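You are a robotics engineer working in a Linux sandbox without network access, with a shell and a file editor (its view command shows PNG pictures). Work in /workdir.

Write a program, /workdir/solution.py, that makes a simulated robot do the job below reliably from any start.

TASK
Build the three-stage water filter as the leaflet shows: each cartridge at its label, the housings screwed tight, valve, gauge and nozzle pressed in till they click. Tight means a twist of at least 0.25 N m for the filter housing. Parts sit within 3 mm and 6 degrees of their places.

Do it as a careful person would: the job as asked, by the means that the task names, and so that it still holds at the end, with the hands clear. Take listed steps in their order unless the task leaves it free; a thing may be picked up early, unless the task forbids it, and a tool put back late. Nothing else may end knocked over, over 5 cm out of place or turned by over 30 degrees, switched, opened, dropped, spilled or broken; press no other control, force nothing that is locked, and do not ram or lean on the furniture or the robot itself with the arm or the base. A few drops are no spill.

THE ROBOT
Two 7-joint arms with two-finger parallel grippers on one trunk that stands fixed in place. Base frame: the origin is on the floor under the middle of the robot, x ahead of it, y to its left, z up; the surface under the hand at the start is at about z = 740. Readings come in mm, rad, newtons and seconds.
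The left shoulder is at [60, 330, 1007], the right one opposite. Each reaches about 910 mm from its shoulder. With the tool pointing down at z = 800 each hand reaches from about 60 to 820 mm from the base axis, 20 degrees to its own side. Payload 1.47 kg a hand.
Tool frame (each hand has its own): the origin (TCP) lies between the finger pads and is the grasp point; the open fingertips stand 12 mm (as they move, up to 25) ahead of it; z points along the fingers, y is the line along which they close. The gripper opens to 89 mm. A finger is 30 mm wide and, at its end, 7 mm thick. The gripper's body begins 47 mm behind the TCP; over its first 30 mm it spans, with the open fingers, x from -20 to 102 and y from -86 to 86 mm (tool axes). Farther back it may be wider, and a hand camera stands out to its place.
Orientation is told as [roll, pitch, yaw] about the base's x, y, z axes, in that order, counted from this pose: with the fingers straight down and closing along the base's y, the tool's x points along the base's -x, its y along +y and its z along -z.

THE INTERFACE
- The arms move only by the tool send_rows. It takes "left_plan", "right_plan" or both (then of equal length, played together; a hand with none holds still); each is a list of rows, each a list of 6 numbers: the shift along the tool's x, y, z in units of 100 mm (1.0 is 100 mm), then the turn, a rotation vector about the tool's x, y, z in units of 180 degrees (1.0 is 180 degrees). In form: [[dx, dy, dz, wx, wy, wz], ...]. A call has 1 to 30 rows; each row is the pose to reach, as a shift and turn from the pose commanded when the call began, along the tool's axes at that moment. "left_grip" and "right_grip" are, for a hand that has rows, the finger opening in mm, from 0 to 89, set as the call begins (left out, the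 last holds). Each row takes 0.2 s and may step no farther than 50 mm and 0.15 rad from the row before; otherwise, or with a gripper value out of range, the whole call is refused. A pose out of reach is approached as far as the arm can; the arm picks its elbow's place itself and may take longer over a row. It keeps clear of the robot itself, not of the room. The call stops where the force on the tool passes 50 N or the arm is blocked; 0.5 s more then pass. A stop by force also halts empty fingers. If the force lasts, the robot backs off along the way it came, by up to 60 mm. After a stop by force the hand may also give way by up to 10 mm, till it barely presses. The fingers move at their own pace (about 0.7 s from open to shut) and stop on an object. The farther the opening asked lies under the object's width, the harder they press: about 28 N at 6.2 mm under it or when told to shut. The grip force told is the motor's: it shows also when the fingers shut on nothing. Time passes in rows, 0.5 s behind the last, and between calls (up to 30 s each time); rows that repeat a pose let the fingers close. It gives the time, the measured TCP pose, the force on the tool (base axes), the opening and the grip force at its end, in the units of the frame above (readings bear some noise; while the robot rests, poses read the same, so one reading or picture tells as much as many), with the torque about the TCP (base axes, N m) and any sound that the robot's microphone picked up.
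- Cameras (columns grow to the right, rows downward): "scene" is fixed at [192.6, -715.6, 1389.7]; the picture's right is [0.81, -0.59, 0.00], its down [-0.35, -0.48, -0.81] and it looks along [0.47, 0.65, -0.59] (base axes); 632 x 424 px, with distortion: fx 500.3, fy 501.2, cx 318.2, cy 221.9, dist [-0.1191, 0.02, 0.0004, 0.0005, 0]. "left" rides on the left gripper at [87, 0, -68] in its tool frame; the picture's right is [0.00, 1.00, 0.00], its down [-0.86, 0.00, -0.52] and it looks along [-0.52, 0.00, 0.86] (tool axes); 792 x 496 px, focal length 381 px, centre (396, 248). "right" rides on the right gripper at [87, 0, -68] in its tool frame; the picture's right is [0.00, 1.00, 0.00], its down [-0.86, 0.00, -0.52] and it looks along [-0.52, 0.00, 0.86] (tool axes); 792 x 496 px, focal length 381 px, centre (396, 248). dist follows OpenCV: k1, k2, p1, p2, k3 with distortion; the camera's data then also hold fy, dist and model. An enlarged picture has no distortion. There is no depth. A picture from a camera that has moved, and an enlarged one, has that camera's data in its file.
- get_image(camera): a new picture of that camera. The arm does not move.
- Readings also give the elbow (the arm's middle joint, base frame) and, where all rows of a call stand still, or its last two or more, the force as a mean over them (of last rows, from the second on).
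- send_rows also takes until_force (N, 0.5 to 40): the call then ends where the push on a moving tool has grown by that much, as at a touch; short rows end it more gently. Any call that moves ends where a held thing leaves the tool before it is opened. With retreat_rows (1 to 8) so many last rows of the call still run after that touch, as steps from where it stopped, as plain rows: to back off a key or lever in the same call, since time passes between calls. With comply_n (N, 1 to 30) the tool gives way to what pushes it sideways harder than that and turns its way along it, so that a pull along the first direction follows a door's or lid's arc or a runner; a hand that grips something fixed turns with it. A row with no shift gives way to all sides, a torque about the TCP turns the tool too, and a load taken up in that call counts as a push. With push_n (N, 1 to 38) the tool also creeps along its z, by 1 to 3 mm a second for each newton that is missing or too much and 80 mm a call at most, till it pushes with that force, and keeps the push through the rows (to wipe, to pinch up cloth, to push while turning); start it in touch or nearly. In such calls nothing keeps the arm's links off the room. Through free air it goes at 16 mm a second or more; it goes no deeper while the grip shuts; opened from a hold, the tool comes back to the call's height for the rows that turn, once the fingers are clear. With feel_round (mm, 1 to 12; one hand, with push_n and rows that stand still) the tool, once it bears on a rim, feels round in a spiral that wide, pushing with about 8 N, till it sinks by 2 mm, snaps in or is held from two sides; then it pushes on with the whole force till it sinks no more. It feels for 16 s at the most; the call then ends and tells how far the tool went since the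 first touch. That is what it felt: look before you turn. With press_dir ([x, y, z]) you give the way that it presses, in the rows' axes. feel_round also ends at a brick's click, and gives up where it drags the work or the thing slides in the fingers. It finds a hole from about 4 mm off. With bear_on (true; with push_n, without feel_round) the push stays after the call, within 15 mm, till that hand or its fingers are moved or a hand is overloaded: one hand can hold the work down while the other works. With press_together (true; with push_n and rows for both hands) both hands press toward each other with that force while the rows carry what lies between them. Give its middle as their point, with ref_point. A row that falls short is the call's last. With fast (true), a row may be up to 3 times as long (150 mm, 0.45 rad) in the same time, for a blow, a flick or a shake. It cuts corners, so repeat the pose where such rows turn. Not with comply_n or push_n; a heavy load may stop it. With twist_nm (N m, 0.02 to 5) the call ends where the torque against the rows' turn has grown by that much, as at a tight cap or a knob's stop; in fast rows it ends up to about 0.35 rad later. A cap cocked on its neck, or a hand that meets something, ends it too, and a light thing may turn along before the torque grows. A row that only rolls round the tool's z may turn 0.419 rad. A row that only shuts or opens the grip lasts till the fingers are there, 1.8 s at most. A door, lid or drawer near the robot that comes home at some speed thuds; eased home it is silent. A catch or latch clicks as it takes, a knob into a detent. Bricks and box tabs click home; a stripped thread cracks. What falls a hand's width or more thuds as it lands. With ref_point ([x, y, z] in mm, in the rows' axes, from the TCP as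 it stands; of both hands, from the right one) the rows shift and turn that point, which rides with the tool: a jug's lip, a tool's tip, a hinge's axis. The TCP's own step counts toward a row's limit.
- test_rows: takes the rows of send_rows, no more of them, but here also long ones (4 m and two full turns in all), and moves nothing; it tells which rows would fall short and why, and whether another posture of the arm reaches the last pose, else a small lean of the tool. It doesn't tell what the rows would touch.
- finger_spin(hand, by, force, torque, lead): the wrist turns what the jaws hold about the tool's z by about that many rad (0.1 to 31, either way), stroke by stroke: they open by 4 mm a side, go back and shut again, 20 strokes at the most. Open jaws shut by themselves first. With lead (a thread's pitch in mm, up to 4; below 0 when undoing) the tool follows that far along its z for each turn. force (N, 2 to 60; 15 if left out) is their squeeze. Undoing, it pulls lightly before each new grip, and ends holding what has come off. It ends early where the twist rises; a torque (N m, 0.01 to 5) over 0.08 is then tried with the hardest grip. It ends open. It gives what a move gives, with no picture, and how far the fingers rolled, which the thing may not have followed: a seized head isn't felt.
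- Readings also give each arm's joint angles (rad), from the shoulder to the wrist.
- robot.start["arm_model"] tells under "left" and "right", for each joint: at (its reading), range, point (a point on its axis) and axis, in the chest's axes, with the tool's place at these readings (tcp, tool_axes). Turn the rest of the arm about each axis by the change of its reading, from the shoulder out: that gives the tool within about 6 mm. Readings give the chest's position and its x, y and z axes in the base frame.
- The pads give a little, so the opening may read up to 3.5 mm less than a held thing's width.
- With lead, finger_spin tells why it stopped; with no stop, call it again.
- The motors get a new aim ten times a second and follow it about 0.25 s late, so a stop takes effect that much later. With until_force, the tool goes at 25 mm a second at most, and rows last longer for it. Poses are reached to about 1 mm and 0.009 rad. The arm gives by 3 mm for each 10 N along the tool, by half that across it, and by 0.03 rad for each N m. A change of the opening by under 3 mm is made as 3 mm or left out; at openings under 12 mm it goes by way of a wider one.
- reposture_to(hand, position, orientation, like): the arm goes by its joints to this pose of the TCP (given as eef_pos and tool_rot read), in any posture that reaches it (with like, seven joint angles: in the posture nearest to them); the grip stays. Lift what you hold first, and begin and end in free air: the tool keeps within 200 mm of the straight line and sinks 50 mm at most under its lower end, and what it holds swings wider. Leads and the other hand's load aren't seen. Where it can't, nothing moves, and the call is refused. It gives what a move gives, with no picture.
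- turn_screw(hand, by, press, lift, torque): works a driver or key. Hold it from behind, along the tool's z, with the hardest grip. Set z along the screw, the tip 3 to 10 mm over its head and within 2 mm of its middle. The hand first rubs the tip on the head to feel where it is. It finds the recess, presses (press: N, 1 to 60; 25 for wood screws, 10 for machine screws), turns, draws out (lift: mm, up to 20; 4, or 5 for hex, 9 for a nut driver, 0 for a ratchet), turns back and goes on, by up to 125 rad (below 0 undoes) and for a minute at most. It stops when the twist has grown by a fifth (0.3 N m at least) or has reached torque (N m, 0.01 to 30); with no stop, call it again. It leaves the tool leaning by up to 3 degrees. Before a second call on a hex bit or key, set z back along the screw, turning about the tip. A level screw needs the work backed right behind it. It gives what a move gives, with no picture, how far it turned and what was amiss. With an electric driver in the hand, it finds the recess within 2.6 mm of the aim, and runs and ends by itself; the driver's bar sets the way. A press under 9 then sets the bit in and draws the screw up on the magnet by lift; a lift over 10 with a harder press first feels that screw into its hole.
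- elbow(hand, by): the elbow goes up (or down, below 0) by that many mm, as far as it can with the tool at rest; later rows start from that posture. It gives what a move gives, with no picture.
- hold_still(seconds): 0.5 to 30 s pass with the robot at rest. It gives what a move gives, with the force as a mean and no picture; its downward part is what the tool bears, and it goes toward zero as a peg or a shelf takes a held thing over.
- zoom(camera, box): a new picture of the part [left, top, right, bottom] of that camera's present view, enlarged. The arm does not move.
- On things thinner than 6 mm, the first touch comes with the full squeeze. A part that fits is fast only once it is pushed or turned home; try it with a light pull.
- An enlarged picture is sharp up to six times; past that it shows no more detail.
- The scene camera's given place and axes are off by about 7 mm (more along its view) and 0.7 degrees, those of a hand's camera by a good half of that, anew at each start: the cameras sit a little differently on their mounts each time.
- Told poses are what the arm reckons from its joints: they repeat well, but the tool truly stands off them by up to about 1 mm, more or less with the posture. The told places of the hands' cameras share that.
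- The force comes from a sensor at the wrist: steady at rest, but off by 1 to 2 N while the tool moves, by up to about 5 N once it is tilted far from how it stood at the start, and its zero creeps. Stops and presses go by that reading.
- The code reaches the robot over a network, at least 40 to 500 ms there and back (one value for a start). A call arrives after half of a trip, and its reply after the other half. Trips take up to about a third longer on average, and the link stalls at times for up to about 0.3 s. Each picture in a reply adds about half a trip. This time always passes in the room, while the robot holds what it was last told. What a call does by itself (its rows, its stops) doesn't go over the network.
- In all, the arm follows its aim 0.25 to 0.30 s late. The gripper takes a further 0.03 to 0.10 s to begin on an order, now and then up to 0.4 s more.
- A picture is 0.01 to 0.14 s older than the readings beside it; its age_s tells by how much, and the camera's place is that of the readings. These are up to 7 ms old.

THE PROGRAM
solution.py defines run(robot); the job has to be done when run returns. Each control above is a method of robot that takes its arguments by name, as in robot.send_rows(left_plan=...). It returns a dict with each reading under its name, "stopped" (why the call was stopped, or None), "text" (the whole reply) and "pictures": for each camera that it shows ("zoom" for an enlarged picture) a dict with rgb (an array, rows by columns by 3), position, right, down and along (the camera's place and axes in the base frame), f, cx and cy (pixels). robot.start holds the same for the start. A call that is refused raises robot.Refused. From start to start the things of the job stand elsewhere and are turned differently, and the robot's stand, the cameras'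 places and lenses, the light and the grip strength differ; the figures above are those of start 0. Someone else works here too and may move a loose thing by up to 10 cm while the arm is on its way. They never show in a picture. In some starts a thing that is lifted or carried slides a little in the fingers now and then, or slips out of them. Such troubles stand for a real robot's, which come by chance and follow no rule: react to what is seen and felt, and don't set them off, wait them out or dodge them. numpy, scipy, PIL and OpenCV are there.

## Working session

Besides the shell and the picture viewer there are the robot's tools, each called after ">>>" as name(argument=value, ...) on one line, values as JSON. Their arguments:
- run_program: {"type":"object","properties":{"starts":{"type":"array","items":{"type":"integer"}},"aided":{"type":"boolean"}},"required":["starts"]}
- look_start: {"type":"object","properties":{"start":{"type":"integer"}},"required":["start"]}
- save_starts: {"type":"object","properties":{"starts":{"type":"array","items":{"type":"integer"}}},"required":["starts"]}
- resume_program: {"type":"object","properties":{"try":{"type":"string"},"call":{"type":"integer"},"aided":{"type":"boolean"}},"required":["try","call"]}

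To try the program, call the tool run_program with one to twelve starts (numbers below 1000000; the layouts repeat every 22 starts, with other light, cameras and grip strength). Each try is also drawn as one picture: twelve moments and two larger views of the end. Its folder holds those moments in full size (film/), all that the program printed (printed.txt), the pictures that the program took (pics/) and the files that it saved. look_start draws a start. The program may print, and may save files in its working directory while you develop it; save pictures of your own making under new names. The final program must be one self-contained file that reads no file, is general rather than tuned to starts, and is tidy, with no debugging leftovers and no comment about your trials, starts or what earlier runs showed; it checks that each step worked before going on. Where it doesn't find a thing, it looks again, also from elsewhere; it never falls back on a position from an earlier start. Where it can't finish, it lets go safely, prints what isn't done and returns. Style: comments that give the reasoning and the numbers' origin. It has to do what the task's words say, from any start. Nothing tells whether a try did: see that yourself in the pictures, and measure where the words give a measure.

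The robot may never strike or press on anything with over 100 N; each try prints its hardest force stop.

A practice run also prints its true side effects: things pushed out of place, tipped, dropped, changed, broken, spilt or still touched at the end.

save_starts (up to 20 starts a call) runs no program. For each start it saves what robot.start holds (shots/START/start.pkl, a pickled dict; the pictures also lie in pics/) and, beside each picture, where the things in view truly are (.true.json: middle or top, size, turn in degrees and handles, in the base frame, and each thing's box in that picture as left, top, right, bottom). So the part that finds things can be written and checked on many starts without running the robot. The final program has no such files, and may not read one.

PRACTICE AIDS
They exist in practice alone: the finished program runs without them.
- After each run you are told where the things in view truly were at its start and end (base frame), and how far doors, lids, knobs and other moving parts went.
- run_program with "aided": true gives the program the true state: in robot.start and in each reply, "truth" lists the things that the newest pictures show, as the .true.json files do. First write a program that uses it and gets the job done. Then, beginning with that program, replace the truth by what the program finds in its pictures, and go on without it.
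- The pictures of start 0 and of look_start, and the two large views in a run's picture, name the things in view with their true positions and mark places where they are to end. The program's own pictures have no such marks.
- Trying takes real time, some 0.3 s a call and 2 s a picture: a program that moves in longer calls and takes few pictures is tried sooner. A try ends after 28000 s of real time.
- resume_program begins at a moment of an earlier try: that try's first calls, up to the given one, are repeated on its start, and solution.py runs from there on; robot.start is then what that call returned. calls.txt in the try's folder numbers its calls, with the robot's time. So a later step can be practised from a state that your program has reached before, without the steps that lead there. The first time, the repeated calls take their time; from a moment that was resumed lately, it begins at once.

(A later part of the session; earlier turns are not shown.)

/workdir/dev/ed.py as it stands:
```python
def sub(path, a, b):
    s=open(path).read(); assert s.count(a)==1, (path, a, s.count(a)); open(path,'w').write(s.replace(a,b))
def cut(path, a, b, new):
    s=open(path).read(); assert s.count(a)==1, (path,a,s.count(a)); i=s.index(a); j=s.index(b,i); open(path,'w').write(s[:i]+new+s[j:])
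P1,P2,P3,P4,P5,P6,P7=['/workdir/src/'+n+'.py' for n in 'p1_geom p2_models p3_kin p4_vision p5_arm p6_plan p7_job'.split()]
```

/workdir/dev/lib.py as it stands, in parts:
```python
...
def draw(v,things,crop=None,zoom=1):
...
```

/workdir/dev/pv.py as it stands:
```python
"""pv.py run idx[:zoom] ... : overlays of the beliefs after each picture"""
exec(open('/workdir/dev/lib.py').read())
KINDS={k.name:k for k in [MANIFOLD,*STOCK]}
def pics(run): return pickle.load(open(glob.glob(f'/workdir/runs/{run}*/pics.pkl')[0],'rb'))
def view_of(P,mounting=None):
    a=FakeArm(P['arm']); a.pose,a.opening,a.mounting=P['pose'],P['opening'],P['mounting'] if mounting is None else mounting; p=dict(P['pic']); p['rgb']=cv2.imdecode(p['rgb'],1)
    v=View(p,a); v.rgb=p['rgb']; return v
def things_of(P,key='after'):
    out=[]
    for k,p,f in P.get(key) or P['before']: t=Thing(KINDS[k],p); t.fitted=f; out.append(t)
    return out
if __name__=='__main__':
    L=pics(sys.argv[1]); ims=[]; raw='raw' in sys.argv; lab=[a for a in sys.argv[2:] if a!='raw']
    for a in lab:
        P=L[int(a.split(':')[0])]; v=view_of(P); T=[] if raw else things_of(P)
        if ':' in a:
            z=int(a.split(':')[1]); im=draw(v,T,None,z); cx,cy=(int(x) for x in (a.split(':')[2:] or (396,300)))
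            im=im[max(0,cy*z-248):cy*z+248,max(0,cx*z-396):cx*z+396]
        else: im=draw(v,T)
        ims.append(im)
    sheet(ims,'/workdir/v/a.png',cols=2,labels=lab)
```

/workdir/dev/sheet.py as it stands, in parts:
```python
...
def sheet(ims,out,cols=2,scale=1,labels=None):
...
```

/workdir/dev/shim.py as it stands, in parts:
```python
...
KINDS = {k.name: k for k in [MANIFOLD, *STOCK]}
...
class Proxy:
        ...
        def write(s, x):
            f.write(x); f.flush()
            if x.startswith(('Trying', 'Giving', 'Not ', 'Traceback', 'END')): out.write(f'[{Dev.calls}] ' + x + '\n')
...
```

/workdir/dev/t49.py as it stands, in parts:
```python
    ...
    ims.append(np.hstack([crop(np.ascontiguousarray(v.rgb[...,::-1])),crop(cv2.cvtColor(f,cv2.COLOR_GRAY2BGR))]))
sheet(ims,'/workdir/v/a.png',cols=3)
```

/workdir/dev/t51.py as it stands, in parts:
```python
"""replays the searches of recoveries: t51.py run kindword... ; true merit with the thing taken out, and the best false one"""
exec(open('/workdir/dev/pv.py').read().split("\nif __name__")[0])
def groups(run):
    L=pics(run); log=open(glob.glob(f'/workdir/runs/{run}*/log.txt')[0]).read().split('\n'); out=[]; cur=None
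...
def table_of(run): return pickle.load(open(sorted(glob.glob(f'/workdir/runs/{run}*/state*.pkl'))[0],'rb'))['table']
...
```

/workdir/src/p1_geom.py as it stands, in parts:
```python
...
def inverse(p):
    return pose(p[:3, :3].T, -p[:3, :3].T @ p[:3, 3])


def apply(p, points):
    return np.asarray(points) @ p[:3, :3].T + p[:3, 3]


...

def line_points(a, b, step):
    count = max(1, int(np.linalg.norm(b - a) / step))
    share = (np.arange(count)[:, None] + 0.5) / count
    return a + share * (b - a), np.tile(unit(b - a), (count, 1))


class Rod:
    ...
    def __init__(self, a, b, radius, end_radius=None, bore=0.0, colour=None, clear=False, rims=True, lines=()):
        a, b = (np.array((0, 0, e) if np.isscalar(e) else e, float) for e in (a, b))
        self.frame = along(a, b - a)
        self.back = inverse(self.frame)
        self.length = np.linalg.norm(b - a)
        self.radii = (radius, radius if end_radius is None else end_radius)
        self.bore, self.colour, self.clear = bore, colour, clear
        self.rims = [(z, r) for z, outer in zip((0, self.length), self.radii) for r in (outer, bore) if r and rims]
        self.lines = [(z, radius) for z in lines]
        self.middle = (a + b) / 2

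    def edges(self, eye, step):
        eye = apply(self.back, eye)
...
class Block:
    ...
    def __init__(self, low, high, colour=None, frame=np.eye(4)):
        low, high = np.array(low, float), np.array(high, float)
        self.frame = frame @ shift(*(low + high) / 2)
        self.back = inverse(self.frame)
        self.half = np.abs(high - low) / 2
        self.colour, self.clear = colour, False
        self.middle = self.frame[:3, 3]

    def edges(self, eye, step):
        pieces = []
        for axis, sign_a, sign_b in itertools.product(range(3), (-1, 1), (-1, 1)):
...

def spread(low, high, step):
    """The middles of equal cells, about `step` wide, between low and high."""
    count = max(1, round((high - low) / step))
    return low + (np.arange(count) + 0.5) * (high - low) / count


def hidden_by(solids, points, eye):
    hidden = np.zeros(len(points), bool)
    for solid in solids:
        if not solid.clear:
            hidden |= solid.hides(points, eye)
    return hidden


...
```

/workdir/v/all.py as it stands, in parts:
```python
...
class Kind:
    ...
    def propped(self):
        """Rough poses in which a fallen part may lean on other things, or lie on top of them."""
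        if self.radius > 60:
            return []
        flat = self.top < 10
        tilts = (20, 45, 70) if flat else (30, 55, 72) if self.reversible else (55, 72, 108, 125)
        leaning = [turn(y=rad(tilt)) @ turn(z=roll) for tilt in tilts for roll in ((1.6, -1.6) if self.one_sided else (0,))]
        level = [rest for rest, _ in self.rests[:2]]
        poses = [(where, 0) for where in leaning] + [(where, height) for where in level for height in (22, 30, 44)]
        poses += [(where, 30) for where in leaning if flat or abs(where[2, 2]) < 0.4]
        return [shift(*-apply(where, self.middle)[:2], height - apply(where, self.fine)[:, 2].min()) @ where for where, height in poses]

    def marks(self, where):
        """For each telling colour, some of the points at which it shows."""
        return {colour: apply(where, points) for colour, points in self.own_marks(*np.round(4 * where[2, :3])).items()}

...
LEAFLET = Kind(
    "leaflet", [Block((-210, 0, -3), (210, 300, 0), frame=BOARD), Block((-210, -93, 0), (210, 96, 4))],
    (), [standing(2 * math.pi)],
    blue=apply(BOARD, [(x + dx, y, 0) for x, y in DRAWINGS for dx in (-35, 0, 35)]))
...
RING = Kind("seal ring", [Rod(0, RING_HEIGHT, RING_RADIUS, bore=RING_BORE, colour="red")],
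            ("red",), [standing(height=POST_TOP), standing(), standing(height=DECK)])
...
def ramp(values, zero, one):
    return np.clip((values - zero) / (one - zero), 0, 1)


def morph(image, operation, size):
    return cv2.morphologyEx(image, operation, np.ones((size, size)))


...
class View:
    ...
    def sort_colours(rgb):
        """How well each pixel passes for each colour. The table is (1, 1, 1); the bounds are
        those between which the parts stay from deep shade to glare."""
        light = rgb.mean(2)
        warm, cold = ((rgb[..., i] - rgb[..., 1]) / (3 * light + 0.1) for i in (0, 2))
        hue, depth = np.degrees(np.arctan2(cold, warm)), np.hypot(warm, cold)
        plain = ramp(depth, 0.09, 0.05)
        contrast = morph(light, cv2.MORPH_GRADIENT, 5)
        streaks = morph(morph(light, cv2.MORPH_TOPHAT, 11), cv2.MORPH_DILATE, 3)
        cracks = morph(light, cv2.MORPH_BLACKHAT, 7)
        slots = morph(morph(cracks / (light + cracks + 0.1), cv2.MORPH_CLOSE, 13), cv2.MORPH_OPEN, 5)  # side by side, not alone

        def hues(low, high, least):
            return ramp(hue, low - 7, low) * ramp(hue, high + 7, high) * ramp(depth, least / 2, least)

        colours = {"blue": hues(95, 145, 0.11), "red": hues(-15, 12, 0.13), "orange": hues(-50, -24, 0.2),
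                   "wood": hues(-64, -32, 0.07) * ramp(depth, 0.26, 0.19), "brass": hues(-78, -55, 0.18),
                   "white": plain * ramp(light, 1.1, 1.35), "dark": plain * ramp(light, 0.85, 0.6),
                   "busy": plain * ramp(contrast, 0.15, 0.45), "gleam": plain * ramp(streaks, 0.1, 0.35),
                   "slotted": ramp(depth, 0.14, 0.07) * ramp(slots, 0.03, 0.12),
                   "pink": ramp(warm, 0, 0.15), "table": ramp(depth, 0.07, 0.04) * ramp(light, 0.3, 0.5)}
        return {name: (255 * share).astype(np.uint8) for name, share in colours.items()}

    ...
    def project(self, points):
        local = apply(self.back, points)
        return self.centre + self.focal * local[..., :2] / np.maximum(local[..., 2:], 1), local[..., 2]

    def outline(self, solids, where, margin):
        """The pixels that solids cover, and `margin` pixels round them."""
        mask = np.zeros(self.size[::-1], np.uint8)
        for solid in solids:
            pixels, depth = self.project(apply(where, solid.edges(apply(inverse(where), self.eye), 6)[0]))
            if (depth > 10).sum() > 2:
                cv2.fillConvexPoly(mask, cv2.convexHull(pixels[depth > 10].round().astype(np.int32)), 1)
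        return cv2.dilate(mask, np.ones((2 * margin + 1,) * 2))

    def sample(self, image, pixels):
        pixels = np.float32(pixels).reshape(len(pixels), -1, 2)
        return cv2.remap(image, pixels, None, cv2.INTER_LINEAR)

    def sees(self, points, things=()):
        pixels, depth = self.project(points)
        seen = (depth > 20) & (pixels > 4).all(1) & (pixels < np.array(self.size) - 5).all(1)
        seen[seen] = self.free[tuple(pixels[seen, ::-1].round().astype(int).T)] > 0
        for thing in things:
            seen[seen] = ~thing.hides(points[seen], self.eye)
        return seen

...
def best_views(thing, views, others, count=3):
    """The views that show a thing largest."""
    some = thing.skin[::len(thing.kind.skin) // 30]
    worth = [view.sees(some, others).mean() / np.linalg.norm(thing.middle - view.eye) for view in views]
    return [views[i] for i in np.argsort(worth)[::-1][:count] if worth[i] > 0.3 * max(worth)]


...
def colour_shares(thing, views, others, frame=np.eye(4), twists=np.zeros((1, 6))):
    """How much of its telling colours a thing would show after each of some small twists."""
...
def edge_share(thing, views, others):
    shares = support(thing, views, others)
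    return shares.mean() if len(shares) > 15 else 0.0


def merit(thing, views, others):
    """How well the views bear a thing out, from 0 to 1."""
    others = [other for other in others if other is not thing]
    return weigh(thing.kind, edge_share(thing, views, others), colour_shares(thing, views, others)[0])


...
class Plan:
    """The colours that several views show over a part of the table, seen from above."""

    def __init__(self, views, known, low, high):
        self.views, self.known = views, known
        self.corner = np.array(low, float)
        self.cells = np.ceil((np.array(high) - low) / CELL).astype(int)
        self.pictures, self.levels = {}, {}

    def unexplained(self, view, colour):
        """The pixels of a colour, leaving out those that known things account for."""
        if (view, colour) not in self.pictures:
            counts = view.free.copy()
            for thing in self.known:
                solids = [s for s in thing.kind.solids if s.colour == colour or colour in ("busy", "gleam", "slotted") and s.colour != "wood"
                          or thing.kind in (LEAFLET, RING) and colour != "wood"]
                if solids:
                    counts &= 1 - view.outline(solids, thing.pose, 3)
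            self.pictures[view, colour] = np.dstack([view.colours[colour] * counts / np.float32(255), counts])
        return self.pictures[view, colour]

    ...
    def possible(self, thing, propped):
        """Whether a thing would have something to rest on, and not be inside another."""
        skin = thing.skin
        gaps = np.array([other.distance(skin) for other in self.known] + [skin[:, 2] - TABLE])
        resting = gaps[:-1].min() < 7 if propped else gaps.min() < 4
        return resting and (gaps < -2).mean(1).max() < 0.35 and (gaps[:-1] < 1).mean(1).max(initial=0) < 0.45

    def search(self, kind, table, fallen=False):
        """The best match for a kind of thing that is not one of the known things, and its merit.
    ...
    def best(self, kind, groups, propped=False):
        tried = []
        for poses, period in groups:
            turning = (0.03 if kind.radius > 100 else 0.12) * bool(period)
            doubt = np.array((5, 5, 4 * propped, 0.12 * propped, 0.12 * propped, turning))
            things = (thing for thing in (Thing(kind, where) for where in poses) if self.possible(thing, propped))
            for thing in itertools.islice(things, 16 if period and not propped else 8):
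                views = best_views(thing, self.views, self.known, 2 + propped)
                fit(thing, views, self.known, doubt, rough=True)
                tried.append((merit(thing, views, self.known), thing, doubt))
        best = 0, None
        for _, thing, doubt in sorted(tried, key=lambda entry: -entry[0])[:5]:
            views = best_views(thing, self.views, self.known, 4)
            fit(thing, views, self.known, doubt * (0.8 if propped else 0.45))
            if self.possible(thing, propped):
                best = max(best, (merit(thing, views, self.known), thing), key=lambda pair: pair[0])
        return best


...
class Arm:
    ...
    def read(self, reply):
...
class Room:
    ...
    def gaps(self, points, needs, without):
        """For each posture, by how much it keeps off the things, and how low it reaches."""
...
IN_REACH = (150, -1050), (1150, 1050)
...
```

```bash
cd /workdir && cat > /tmp/e.py <<'EOF'
exec(open('/workdir/dev/ed.py').read())
sub(P4,'''    def __init__(self, views, known, low, high):
        self.views, self.known = views, known
''','''    def __init__(self, views, known, low, high, refuted=()):
        self.views, self.known, self.refuted = views, known, refuted
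''')
sub(P4,'''                solids = [s for s in thing.kind.solids if s.colour == colour or colour in ("busy", "gleam", "slotted") and s.colour != "wood"
                          or thing.kind in (LEAFLET, RING) and colour != "wood"]
''','''                solids = [s for s in thing.kind.solids if s.colour == colour or thing.kind in (LEAFLET, RING) and colour != "wood"
                          or colour in ("busy", "gleam", "slotted") and s.colour not in ("wood", "blue")]
''')
sub(P4,'''        return resting and (gaps < -2).mean(1).max() < 0.35 and (gaps[:-1] < 1).mean(1).max(initial=0) < 0.45
''','''        return resting and (gaps < -2).mean(1).max() < (0.2 if propped else 0.35) and (gaps[:-1] < 1).mean(1).max(initial=0) < 0.45

    def worth(self, thing, views):
        """A match's merit, cut down if known things account for its colours, or if it has misled before."""
        own = shown = 0.1
        for view, (colour, points) in itertools.product(views, thing.kind.marks(thing.pose).items()):
            pixels = view.project(points[view.sees(points, self.known)])[0]
            if len(pixels):
                own += view.sample(self.unexplained(view, colour), pixels)[..., 0].sum()
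                shown += view.sample(view.colours[colour], pixels).sum() / 255
        misled = sum(other.kind is thing.kind and np.linalg.norm(other.middle - thing.middle) < 8 for other in self.refuted)
        return merit(thing, views, self.known) * ramp(own / shown, 0.1, 0.7) * 0.7 ** misled
''')
sub(P4,'tried.append((merit(thing, views, self.known), thing, doubt))','tried.append((self.worth(thing, views), thing, doubt))')
sub(P4,'best = max(best, (merit(thing, views, self.known), thing), key=lambda pair: pair[0])','best = max(best, (self.worth(thing, views), thing), key=lambda pair: pair[0])')
EOF
python3 /tmp/e.py
(python3 dev/t50.py survey > /tmp/a.txt &  python3 dev/t51.py 052_start113 'core tube'; wait; cat /tmp/a.txt)
```

```text
42 7  | tube 0.32 e3.7 [ 683. -276.  751.] t73 | tube 0.07 e52.2 [ 642. -285.  784.] t0
60 7  | tube 0.36 e1.1 [355. 112. 746.] t90 | tube 0.03 e95.4 [558.  20. 784.] t0
68 7  | tube 0.37 e0.8 [357. 112. 746.] t90 | tube 0.20 e242.6 [378. 350. 790.] t66
76 7  | tube 0.37 e0.7 [356. 112. 746.] t90 | tube 0.17 e219.3 [ 699. -236.  768.] t52
84 7  | tube 0.15 e105.8 [578. -96. 760.] t59
91 8  | tube 0.36 e85.2 [577.  24. 767.] t51
100 4  | tube 0.37 e1.7 [358. 112. 746.] t90 | tube 0.13 e77.2 [578. -65. 784.] t0
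105 4  | tube 0.34 e348.0 [774. 377. 772.] t54
110 7  | tube 0.24 e3.5 [353. 113. 746.] t90 | tube 0.19 e96.3 [579.  18. 751.] t66
0  0.42(1.0) 0.40(1.8) 0.31(1.3) 0.46(418.0)
1  0.61(1.4) 0.53(1.3) 0.49(1.2) 0.31(376.0)
2  0.54(0.9) 0.47(0.4) 0.44(1.2) 0.30(399.5)
3  0.63(2.4) 0.62(1.5) 0.58(2.1) 0.27(410.0)
4  0.60(0.9) 0.55(0.9) 0.53(0.4) 0.39(387.8)
5  0.67(0.8) 0.57(0.9) 0.56(0.2) 0.32(410.2)
6  0.62(1.4) 0.58(0.2) 0.43(3.4) 0.30(450.9)
7  0.63(0.7) 0.57(1.7) 0.55(0.3) 0.26(379.7)
8  0.60(1.6) 0.53(1.1) 0.48(0.9) 0.18(25.2)
9  0.50(0.4) 0.46(0.7) 0.46(0.9) 0.44(446.0)
10  0.57(1.2) 0.42(0.9) 0.40(1.8) 0.40(406.4)
11  0.44(0.6) 0.37(0.6) 0.36(0.3) 0.19(28.8)
12  0.71(1.1) 0.68(0.7) 0.66(1.0) 0.44(315.3)
13  0.62(0.9) 0.51(1.1) 0.46(1.1) 0.36(458.1)
14  0.64(1.0) 0.63(1.0) 0.56(0.9) 0.31(349.6)
15  0.53(0.3) 0.52(0.8) 0.51(0.8) 0.51(422.0)
16  0.56(1.2) 0.56(1.4) 0.53(0.7) 0.37(398.5)
17  0.43(0.5) 0.38(1.0) 0.37(0.5) 0.33(275.1)
18  0.66(0.4) 0.63(0.4) 0.54(1.6) 0.52(384.6)
19  0.50(1.4) 0.44(1.0) 0.33(1.3) 0.49(422.7)
20  0.68(0.9) 0.60(1.7) 0.59(0.5) 0.24(357.9)
21  0.44(0.9) 0.37(1.3) 0.29(1.1) 0.33(447.7)
```

```bash
cd /workdir && cat > /tmp/e.py <<'EOF'
exec(open('/workdir/dev/ed.py').read())
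sub(P4,'''"slotted": ramp(depth, 0.14, 0.07) * ramp(slots, 0.03, 0.12),''','''"slotted": ramp(morph(depth, cv2.MORPH_DILATE, 5), 0.14, 0.07) * ramp(slots, 0.03, 0.12),''')
EOF
python3 /tmp/e.py
cat > dev/t52.py <<'EOF'
exec(open('/workdir/dev/t51.py').read().split("\nif __name__")[0])
run=sys.argv[1]; L,G=groups(run); table=table_of(run); ims=[]; k=KINDS[sys.argv[2]]
for g in G:
    if str(g[0]) not in sys.argv[3:]: continue
    V=[view_of(L[i]) for i in g]; known=things_of(L[g[-1]],'before')
    c=np.mean([v.eye+v.frame[:3,2]*360 for v in V[:4]],0)[:2]; box=(c-260,c+260) if len(V)<8 else IN_REACH
    m,t=Plan(V,known,*box).search(k,table,True); B=best_views(t,V,known,4); print(g[0],m,t.middle,edge_share(t,B,known),colour_shares(t,B,known))
    ims+=[draw(v,known+[t],(t.middle,190),3) for v in (B*4)[:4]]
sheet(ims,'/workdir/v/a.png',cols=4)
EOF
python3 dev/t52.py 052_start113 'core tube' 42 60 91 105
```

```text
42 0.32147267399047674 [ 682.54 -276.41  751.41] 0.28952379005483464 [1.]
60 0.3598306622363454 [355.13 111.85 746.4 ] 0.3639422917685222 [0.98]
91 0.1691498783961132 [356.85 120.68 746.4 ] 0.1694269463596886 [1.]
105 0.3394212610500697 [773.58 376.61 772.  ] 0.34844191913307054 [0.95]
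```

View /workdir/v/a.png

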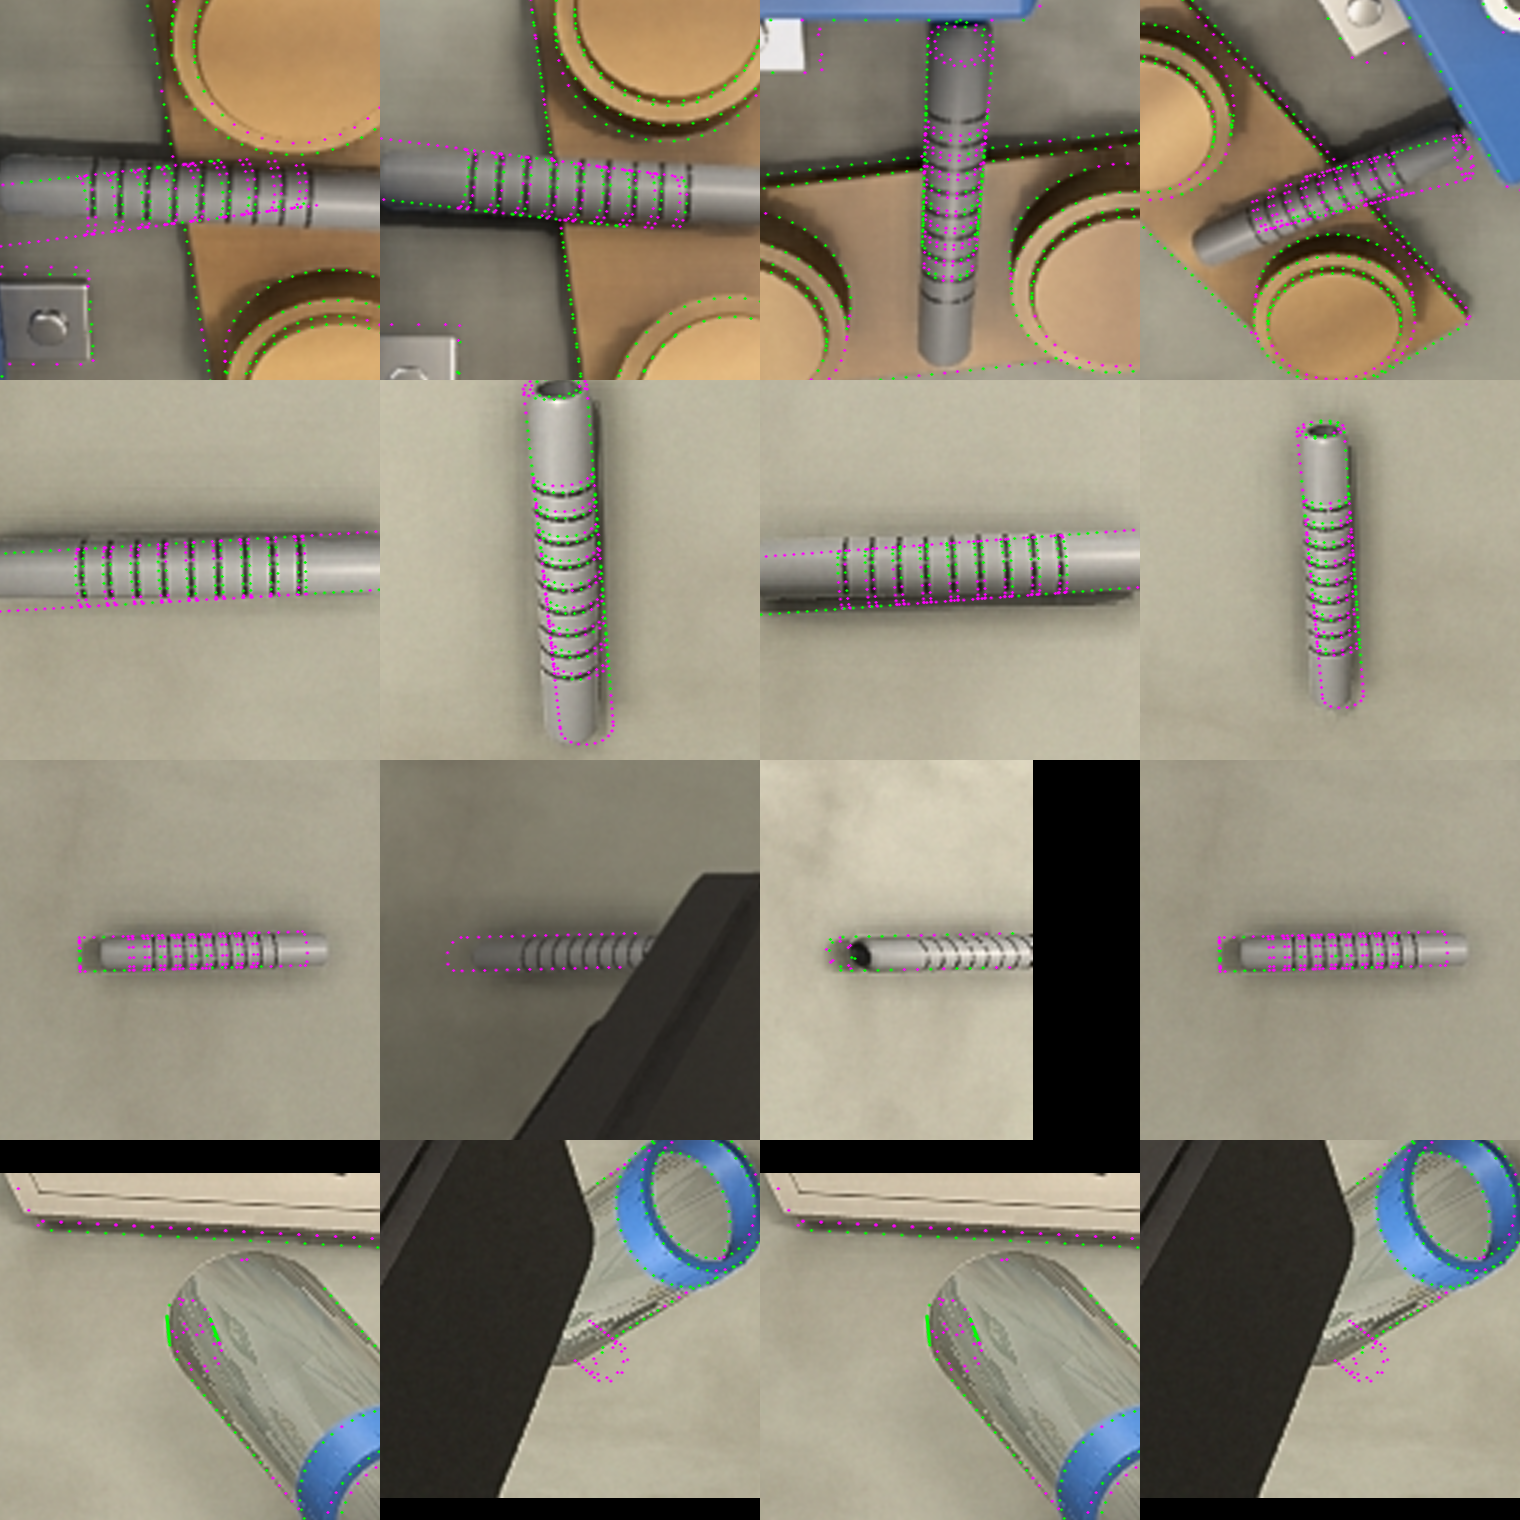

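```bash
cd /workdir && cat > /tmp/e.py <<'EOF'
exec(open('/workdir/dev/ed.py').read())
sub(P1,'''        self.lines = [(z, radius) for z in lines]
''','''        self.lines = [(z, radius) for z in lines]
        self.hull = apply(self.frame, [(r * math.cos(a), r * math.sin(a), z) for z, r in zip((0, self.length), self.radii)
                                       for a in spread(0, 2 * math.pi, 0.3)])
''')
sub(P1,'''        self.middle = self.frame[:3, 3]

''','''        self.middle = self.frame[:3, 3]
        self.hull = self.edges(None, 4)[0]

''')
sub(P4,'pixels, depth = self.project(apply(where, solid.edges(apply(inverse(where), self.eye), 6)[0]))','pixels, depth = self.project(apply(where, solid.hull))')
sub(P2,'for height in (22, 30, 44)]','for height in (4, 22, 30, 44)]')
s=open(P1).read()
i=s.index('def spread('); j=s.index('def hidden_by'); f=s[i:j]; s=s[:i]+s[j:]; s=s.replace('def line_points(',f+'def line_points(')
open(P1,'w').write(s)
EOF
python3 /tmp/e.py; grep -n "\.middle" src/*.py | grep -v "thing\.\|ring\.\|kind\.\|stand\.\|load\.\|other\.\|lost\." ; (python3 dev/t50.py survey > /tmp/a.txt &  python3 dev/t51.py 052_start113 'core tube'; wait; cat /tmp/a.txt)
```

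```text
src/p1_geom.py:129:        self.middle = (a + b) / 2
src/p1_geom.py:195:        self.middle = self.frame[:3, 3]
src/p2_models.py:26:        self.middle = (self.fine.min(0) + self.fine.max(0)) / 2
src/p2_models.py:27:        self.radius = np.linalg.norm(self.fine - self.middle, axis=1).max() + 2
src/p2_models.py:43:        return [shift(*-apply(where, self.middle)[:2], height - apply(where, self.fine)[:, 2].min()) @ where for where, height in poses]
42 7  | tube 0.32 e3.7 [ 683. -276.  751.] t73 | tube 0.07 e16.9 [ 695. -269.  746.] t90
60 7  | tube 0.36 e1.1 [355. 112. 746.] t90 | tube 0.30 e84.5 [568. -34. 769.] t49
68 7  | tube 0.37 e0.8 [357. 112. 746.] t90 | tube 0.09 e79.0 [577.   8. 784.] t0
76 7  | tube 0.37 e0.7 [356. 112. 746.] t90 | tube 0.07 e74.5 [574. -13. 784.] t0
84 7  | tube 0.11 e96.9 [578. -82. 761.] t70
91 8  | tube 0.17 e8.7 [357. 121. 746.] t90
100 4  | tube 0.36 e1.6 [357. 112. 746.] t90 | tube 0.17 e82.2 [576. -59. 771.] t88
105 4  | tube 0.26 e2.9 [359. 113. 746.] t90 | tube 0.14 e93.0 [578. -77. 763.] t66
110 7  | tube 0.24 e3.5 [353. 113. 746.] t90 | tube 0.13 e88.1 [579. -35. 750.] t68
0  0.42(1.0) 0.40(1.8) 0.31(1.3) 0.38(421.8)
1  0.61(1.4) 0.52(1.3) 0.49(1.2) 0.23(363.2)
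2  0.54(0.9) 0.47(0.4) 0.45(1.4) 0.19(368.3)
3  0.63(2.4) 0.62(1.5) 0.58(2.1) 0.23(449.7)
4  0.59(0.9) 0.55(0.9) 0.53(0.4) 0.29(399.1)
5  0.66(0.8) 0.57(0.9) 0.56(0.2) 0.34(407.5)
6  0.62(1.4) 0.58(0.2) 0.43(3.4) 0.39(451.5)
7  0.63(0.7) 0.57(1.7) 0.55(0.3) 0.20(350.6)
8  0.60(1.6) 0.53(1.1) 0.48(0.9) 0.11(147.5)
9  0.50(0.4) 0.46(0.7) 0.45(0.9) 0.36(443.2)
10  0.57(1.2) 0.42(0.9) 0.40(1.8) 0.08(277.7)
11  0.44(0.6) 0.37(0.6) 0.36(0.3) 0.19(29.0)
12  0.70(1.1) 0.68(0.7) 0.66(0.9) 0.22(354.9)
13  0.61(0.8) 0.51(1.1) 0.46(1.1) 0.24(400.3)
14  0.64(1.0) 0.63(0.9) 0.56(0.9) 0.25(356.9)
15  0.53(0.3) 0.52(0.9) 0.51(0.8) 0.37(415.6)
16  0.56(1.2) 0.56(1.4) 0.53(0.7) 0.37(392.9)
17  0.43(0.5) 0.38(1.0) 0.37(0.5) 0.24(413.4)
18  0.66(0.4) 0.63(0.4) 0.54(1.6) 0.27(454.0)
19  0.49(1.4) 0.44(1.0) 0.33(1.3) 0.38(409.8)
20  0.68(0.9) 0.60(1.7) 0.58(0.6) 0.21(244.3)
21  0.44(0.9) 0.36(1.3) 0.29(1.2) 0.22(451.8)
```

```bash
cd /workdir && wc -l src/*.py && ls dev | head -100 && cat dev/build.py && cat dev/shim.py
```

```text
   237 src/p1_geom.py
   238 src/p2_models.py
    90 src/p3_kin.py
   376 src/p4_vision.py
   183 src/p5_arm.py
   335 src/p6_plan.py
   885 src/p7_job.py
  2344 total
ba.py
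build.py
e1.py
e2.py
e3.py
e4.py
e5.py
e6.py
e7.py
ed.py
kin0.py
lg.sh
lib.py
lib0.py
p0.pkl
p1.pkl
pv.py
ringlib.py
sheet.py
shim.py
show.py
t1.py
t10.py
t11.py
t12.py
t13.py
t14.py
t15.py
t16.py
t17.py
t18.py
t19.py
t2.py
t20.py
t21.py
t22.py
t23.py
t24.py
t25.py
t26.py
t27.py
t28.py
t29.py
t3.py
t30.py
t31.py
t32.py
t4.py
t40.py
t41.py
t42.py
t43.py
t44.py
t45.py
t46.py
t47.py
t48.py
t49.py
t5.py
t50.py
t51.py
t52.py
t6.py
t7.py
t8.py
t9.py
tab.py
x1.py
x2.py
x3.py
xlib.py
import sys,glob
a=dict(x.split('=') for x in sys.argv[1:] if '=' in x)
s=''.join(open(p).read() for p in sorted(glob.glob('/workdir/src/p*.py')))
if 'final' not in sys.argv:
    res=a.get('resume')
    if res and ':' in res:
        r,c=res.split(':'); res=glob.glob(f'/workdir/runs/{r}*/state{c}.pkl')[0]
    s+=f"\nRESUME={res!r}\nUNTIL={a.get('until',99)}\n"+open('/workdir/dev/shim.py').read()
    if 'exp' in a: s+=open(f"/workdir/dev/{a['exp']}.py").read()+"\nJob.build=experiment\n"
compile(s,'solution.py','exec'); open('/workdir/solution.py','w').write(s); print(len(s.split('\n')),'lines')


# ======================= development shim =======================
import pickle, time, sys, traceback
np.set_printoptions(precision=1, suppress=True, linewidth=200)
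KINDS = {k.name: k for k in [MANIFOLD, *STOCK]}
class Dev:
    calls = 0; pics = []; job = None; truth = {}; pending = None; t = 0; depth = 0
def log(*a): print('  ' * Dev.depth + ' '.join(str(x) for x in a))
def snap():
    return [(t.kind.name, t.pose.copy(), t.fitted) for t in Dev.job.things]
def flush():
    if Dev.pending is not None:
        Dev.pending['after'] = snap(); Dev.pending = None
def err(thing):
    T = Dev.truth.get(thing.kind.name) or []
    if not T: return ''
    c = min(T, key=lambda x: np.linalg.norm(np.array(x['centre']) - thing.middle))
    return f"err {thing.middle - np.array(c['centre'])} tilt {math.degrees(tilt_of(thing.pose)):.0f}/{c['tilt']} yaw {math.degrees(yaw_of(thing.pose)):.0f}/{c['yaw']}"
class Proxy:
    def __init__(s, r):
        s._r = r; s.Refused = r.Refused; s.start = dict(r.start)
    def __getattr__(s, name):
        def f(**kw):
            flush()
            try: rep = getattr(s._r, name)(**kw)
            except s._r.Refused as e:
                Dev.calls += 1; log('#', Dev.calls, name, 'REFUSED', str(e)[:200]); raise
            Dev.calls += 1; Dev.t = rep.get('time', Dev.t)
            h = kw.get('hand') or kw.get('camera') or ('left' if 'left_plan' in kw else 'right')
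            if name == 'get_image':
                Dev.truth = {}
                for t in rep.get('truth') or []: Dev.truth.setdefault(t['name'], []).append(t)
                a = [a for a in Dev.job.arms if a.name == h][0]; p = dict(rep['pictures'][h]); p['rgb'] = cv2.imencode('.png', p['rgb'])[1]
                Dev.pending = dict(call=Dev.calls, pic=p, arm=h, pose=a.pose.copy(), opening=a.opening, mounting=a.mounting.copy(), before=snap(), truth=rep.get('truth'), where=sys._getframe(2).f_code.co_name, load=a.load and Dev.job.things.index(a.load))
                Dev.pics.append(Dev.pending); log('#', Dev.calls, 'picture', len(Dev.pics) - 1, h, Dev.pending['where'])
            else:
                opt = {k: (round(v, 2) if isinstance(v, float) else v) for k, v in kw.items() if k not in ('left_plan', 'right_plan', 'hand', 'position', 'orientation', 'like', 'press_dir')}
                extra = [l for l in rep['text'].split('\n') if l and not l.startswith(('stops so', 'left_', 'right_', 'chest', 'time', 'left joints', 'right joints', 'stopped'))]
                log('#', Dev.calls, f'{Dev.t:.0f}s', h[0].upper(), name[:4], len(kw.get(h + '_plan', '')) or '', opt or '', np.array(rep[h + '_eef_pos']), 'F', np.array(rep[h + '_wrist_force']), 'Tz', rep[h + '_ft_torque'][2], 'w', rep[h + '_grip_width'], (rep['stopped'] or '')[:230], extra or '')
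            return rep
        return f
def traced(cls, name, say):
    old = cls.__dict__[name]; static = isinstance(old, staticmethod); old = old.__func__ if static else old
    def new(*a, **k):
        log('>', name, *[x.kind.name for x in a if isinstance(x, (Thing, Place))]); Dev.depth += 1
        try: r = old(*a, **k)
        finally: Dev.depth -= 1
        if say: log('<', name, say(r, *a))
        return r
    setattr(cls, name, staticmethod(new) if static else new)
def lean_of(T): return round(math.degrees(math.acos(min(1, -T[2, 2]))))
def mv(m): return m and f'{m.pick.arm.name} lean {lean_of(m.pick.tool)}/{lean_of(m.put.tool)} cost {m.cost:.1f} w {m.grip.width:.0f} s {math.degrees(m.grip.swing):.0f} o {m.pick.opening:.0f} back {m.pick.back}/{m.put.back}'
traced(Hands, 'come_to', lambda r, s, t, p: f'{mv(r)} {err(t)}')
traced(Hands, 'cock', lambda r, s, t, *a: f'off {t.middle - s.peg_under(t) if s.peg_under(t) is not None else None} {err(t)}')
traced(Hands, 'measure_load', lambda r, s, a, v, *x: f'{a.load.pose[:3,3]} share {edge_share(a.load,[v],s.things) or 0:.2f} {err(a.load)}')
traced(Job, 'mouth', lambda r, s, p, v: f'{r[0] - p.frame[:3,3]}')
traced(Job, 'see_in_place', lambda r, s, t, p, v, h: f'merit {merit(t,[v],s.things):.2f} {err(t)}')
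traced(Bench, 'take_stock', lambda r, s, *a: f'missing {[k.name for k in s.missing()]}')
traced(Hands, 'set_fingers_on', lambda r, *a: f'{r[1] - TABLE:.1f}')
traced(Job, 'inspect', lambda r, s, p: f'foot {p.thing.pose[2,3]:.1f} {err(p.thing)}')
traced(Arm, 'press', None)
for c, n in ((Job, 'insert'), (Job, 'lower'), (Job, 'tighten'), (Job, 'seat'), (Job, 'recover'), (Hands, 'set_down'), (Hands, 'take'), (Job, 'prepare'), (Job, 'make_room'), (Hands, 'slide'), (Job, 'feel_in_place')): traced(c, n, None)
_gone = Bench.gone
def gone(s, thing, views, *a):
    before = thing.middle; r = _gone(s, thing, views, *a); d = np.linalg.norm(thing.middle - before)
    if r or d > 1.5: log('gone?', thing.kind.name, r, f'moved {d:.1f}', err(thing))
    return r
Bench.gone = gone
def save_state(j, tag):
    st = dict(things=snap(), table=j.table, mount=[a.mounting for a in j.arms], model=j.arms[0].robot.start['arm_model'], call=Dev.calls,
              places=[(p.kind.name, p.frame, p.entry, p.rest, p.home, j.things.index(p.thing) if p.thing in j.things else None, p.done) for p in j.places])
    pickle.dump(st, open(f'state{Dev.calls}.pkl', 'wb')); print(f'== {tag} call {Dev.calls} t {Dev.t:.0f} cpu {time.process_time():.0f}')
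_persist = Job.persist
def persist(s, step, *a):
    if a and isinstance(a[0], Place) and a[0].done: return
    if s.places: save_state(s, ''.join(f' {s.places.index(p)} {p.kind.name}' for p in a if isinstance(p, Place)))
    if a and isinstance(a[0], Place) and s.places.index(a[0]) >= UNTIL: raise KeyboardInterrupt
    return _persist(s, step, *a)
Job.persist = persist
_init = Job.__init__
def init(s, robot):
    _init(s, robot); Dev.job = s
    if RESUME:
        st = pickle.load(open(RESUME, 'rb')); Dev.calls = st['call']
        for k, p, f in st['things']: t = Thing(KINDS[k], p); t.fitted = f; s.things.append(t)
        s.manifold, s.table, s.room.cruise = s.things[0], st['table'], CRUISE
        for a, m in zip(s.arms, st['mount']): a.mounting = m
        for k, fr, e, r, h, i, d in st['places']:
            p = Place(KINDS[k], fr, e, r, h); p.thing, p.done = None if i is None else s.things[i], d; s.places.append(p)
        s.survey = lambda: None; s.lay_out = lambda v: None
        if s.places[3].done: s.prepare = lambda: None
Job.__init__ = init
_run = run
def run(robot):
    r = Proxy(robot)
    if RESUME: r.start['arm_model'] = pickle.load(open(RESUME, 'rb'))['model']
    out = sys.stdout; f = open('log.txt', 'w')
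    class Tee:
        def write(s, x):
            f.write(x); f.flush()
            if x.startswith(('Trying', 'Giving', 'Not ', 'Traceback', 'END')): out.write(f'[{Dev.calls}] ' + x + '\n')
        def flush(s): pass
    sys.stdout = Tee()
    try: _run(r)
    except KeyboardInterrupt: pass
    except Exception: print(traceback.format_exc())
    finally:
        print(f'END calls {Dev.calls} t {Dev.t:.0f} cpu {time.process_time():.0f} pics {len(Dev.pics)}'); sys.stdout = out; flush(); pickle.dump(Dev.pics, open('pics.pkl', 'wb'))
```

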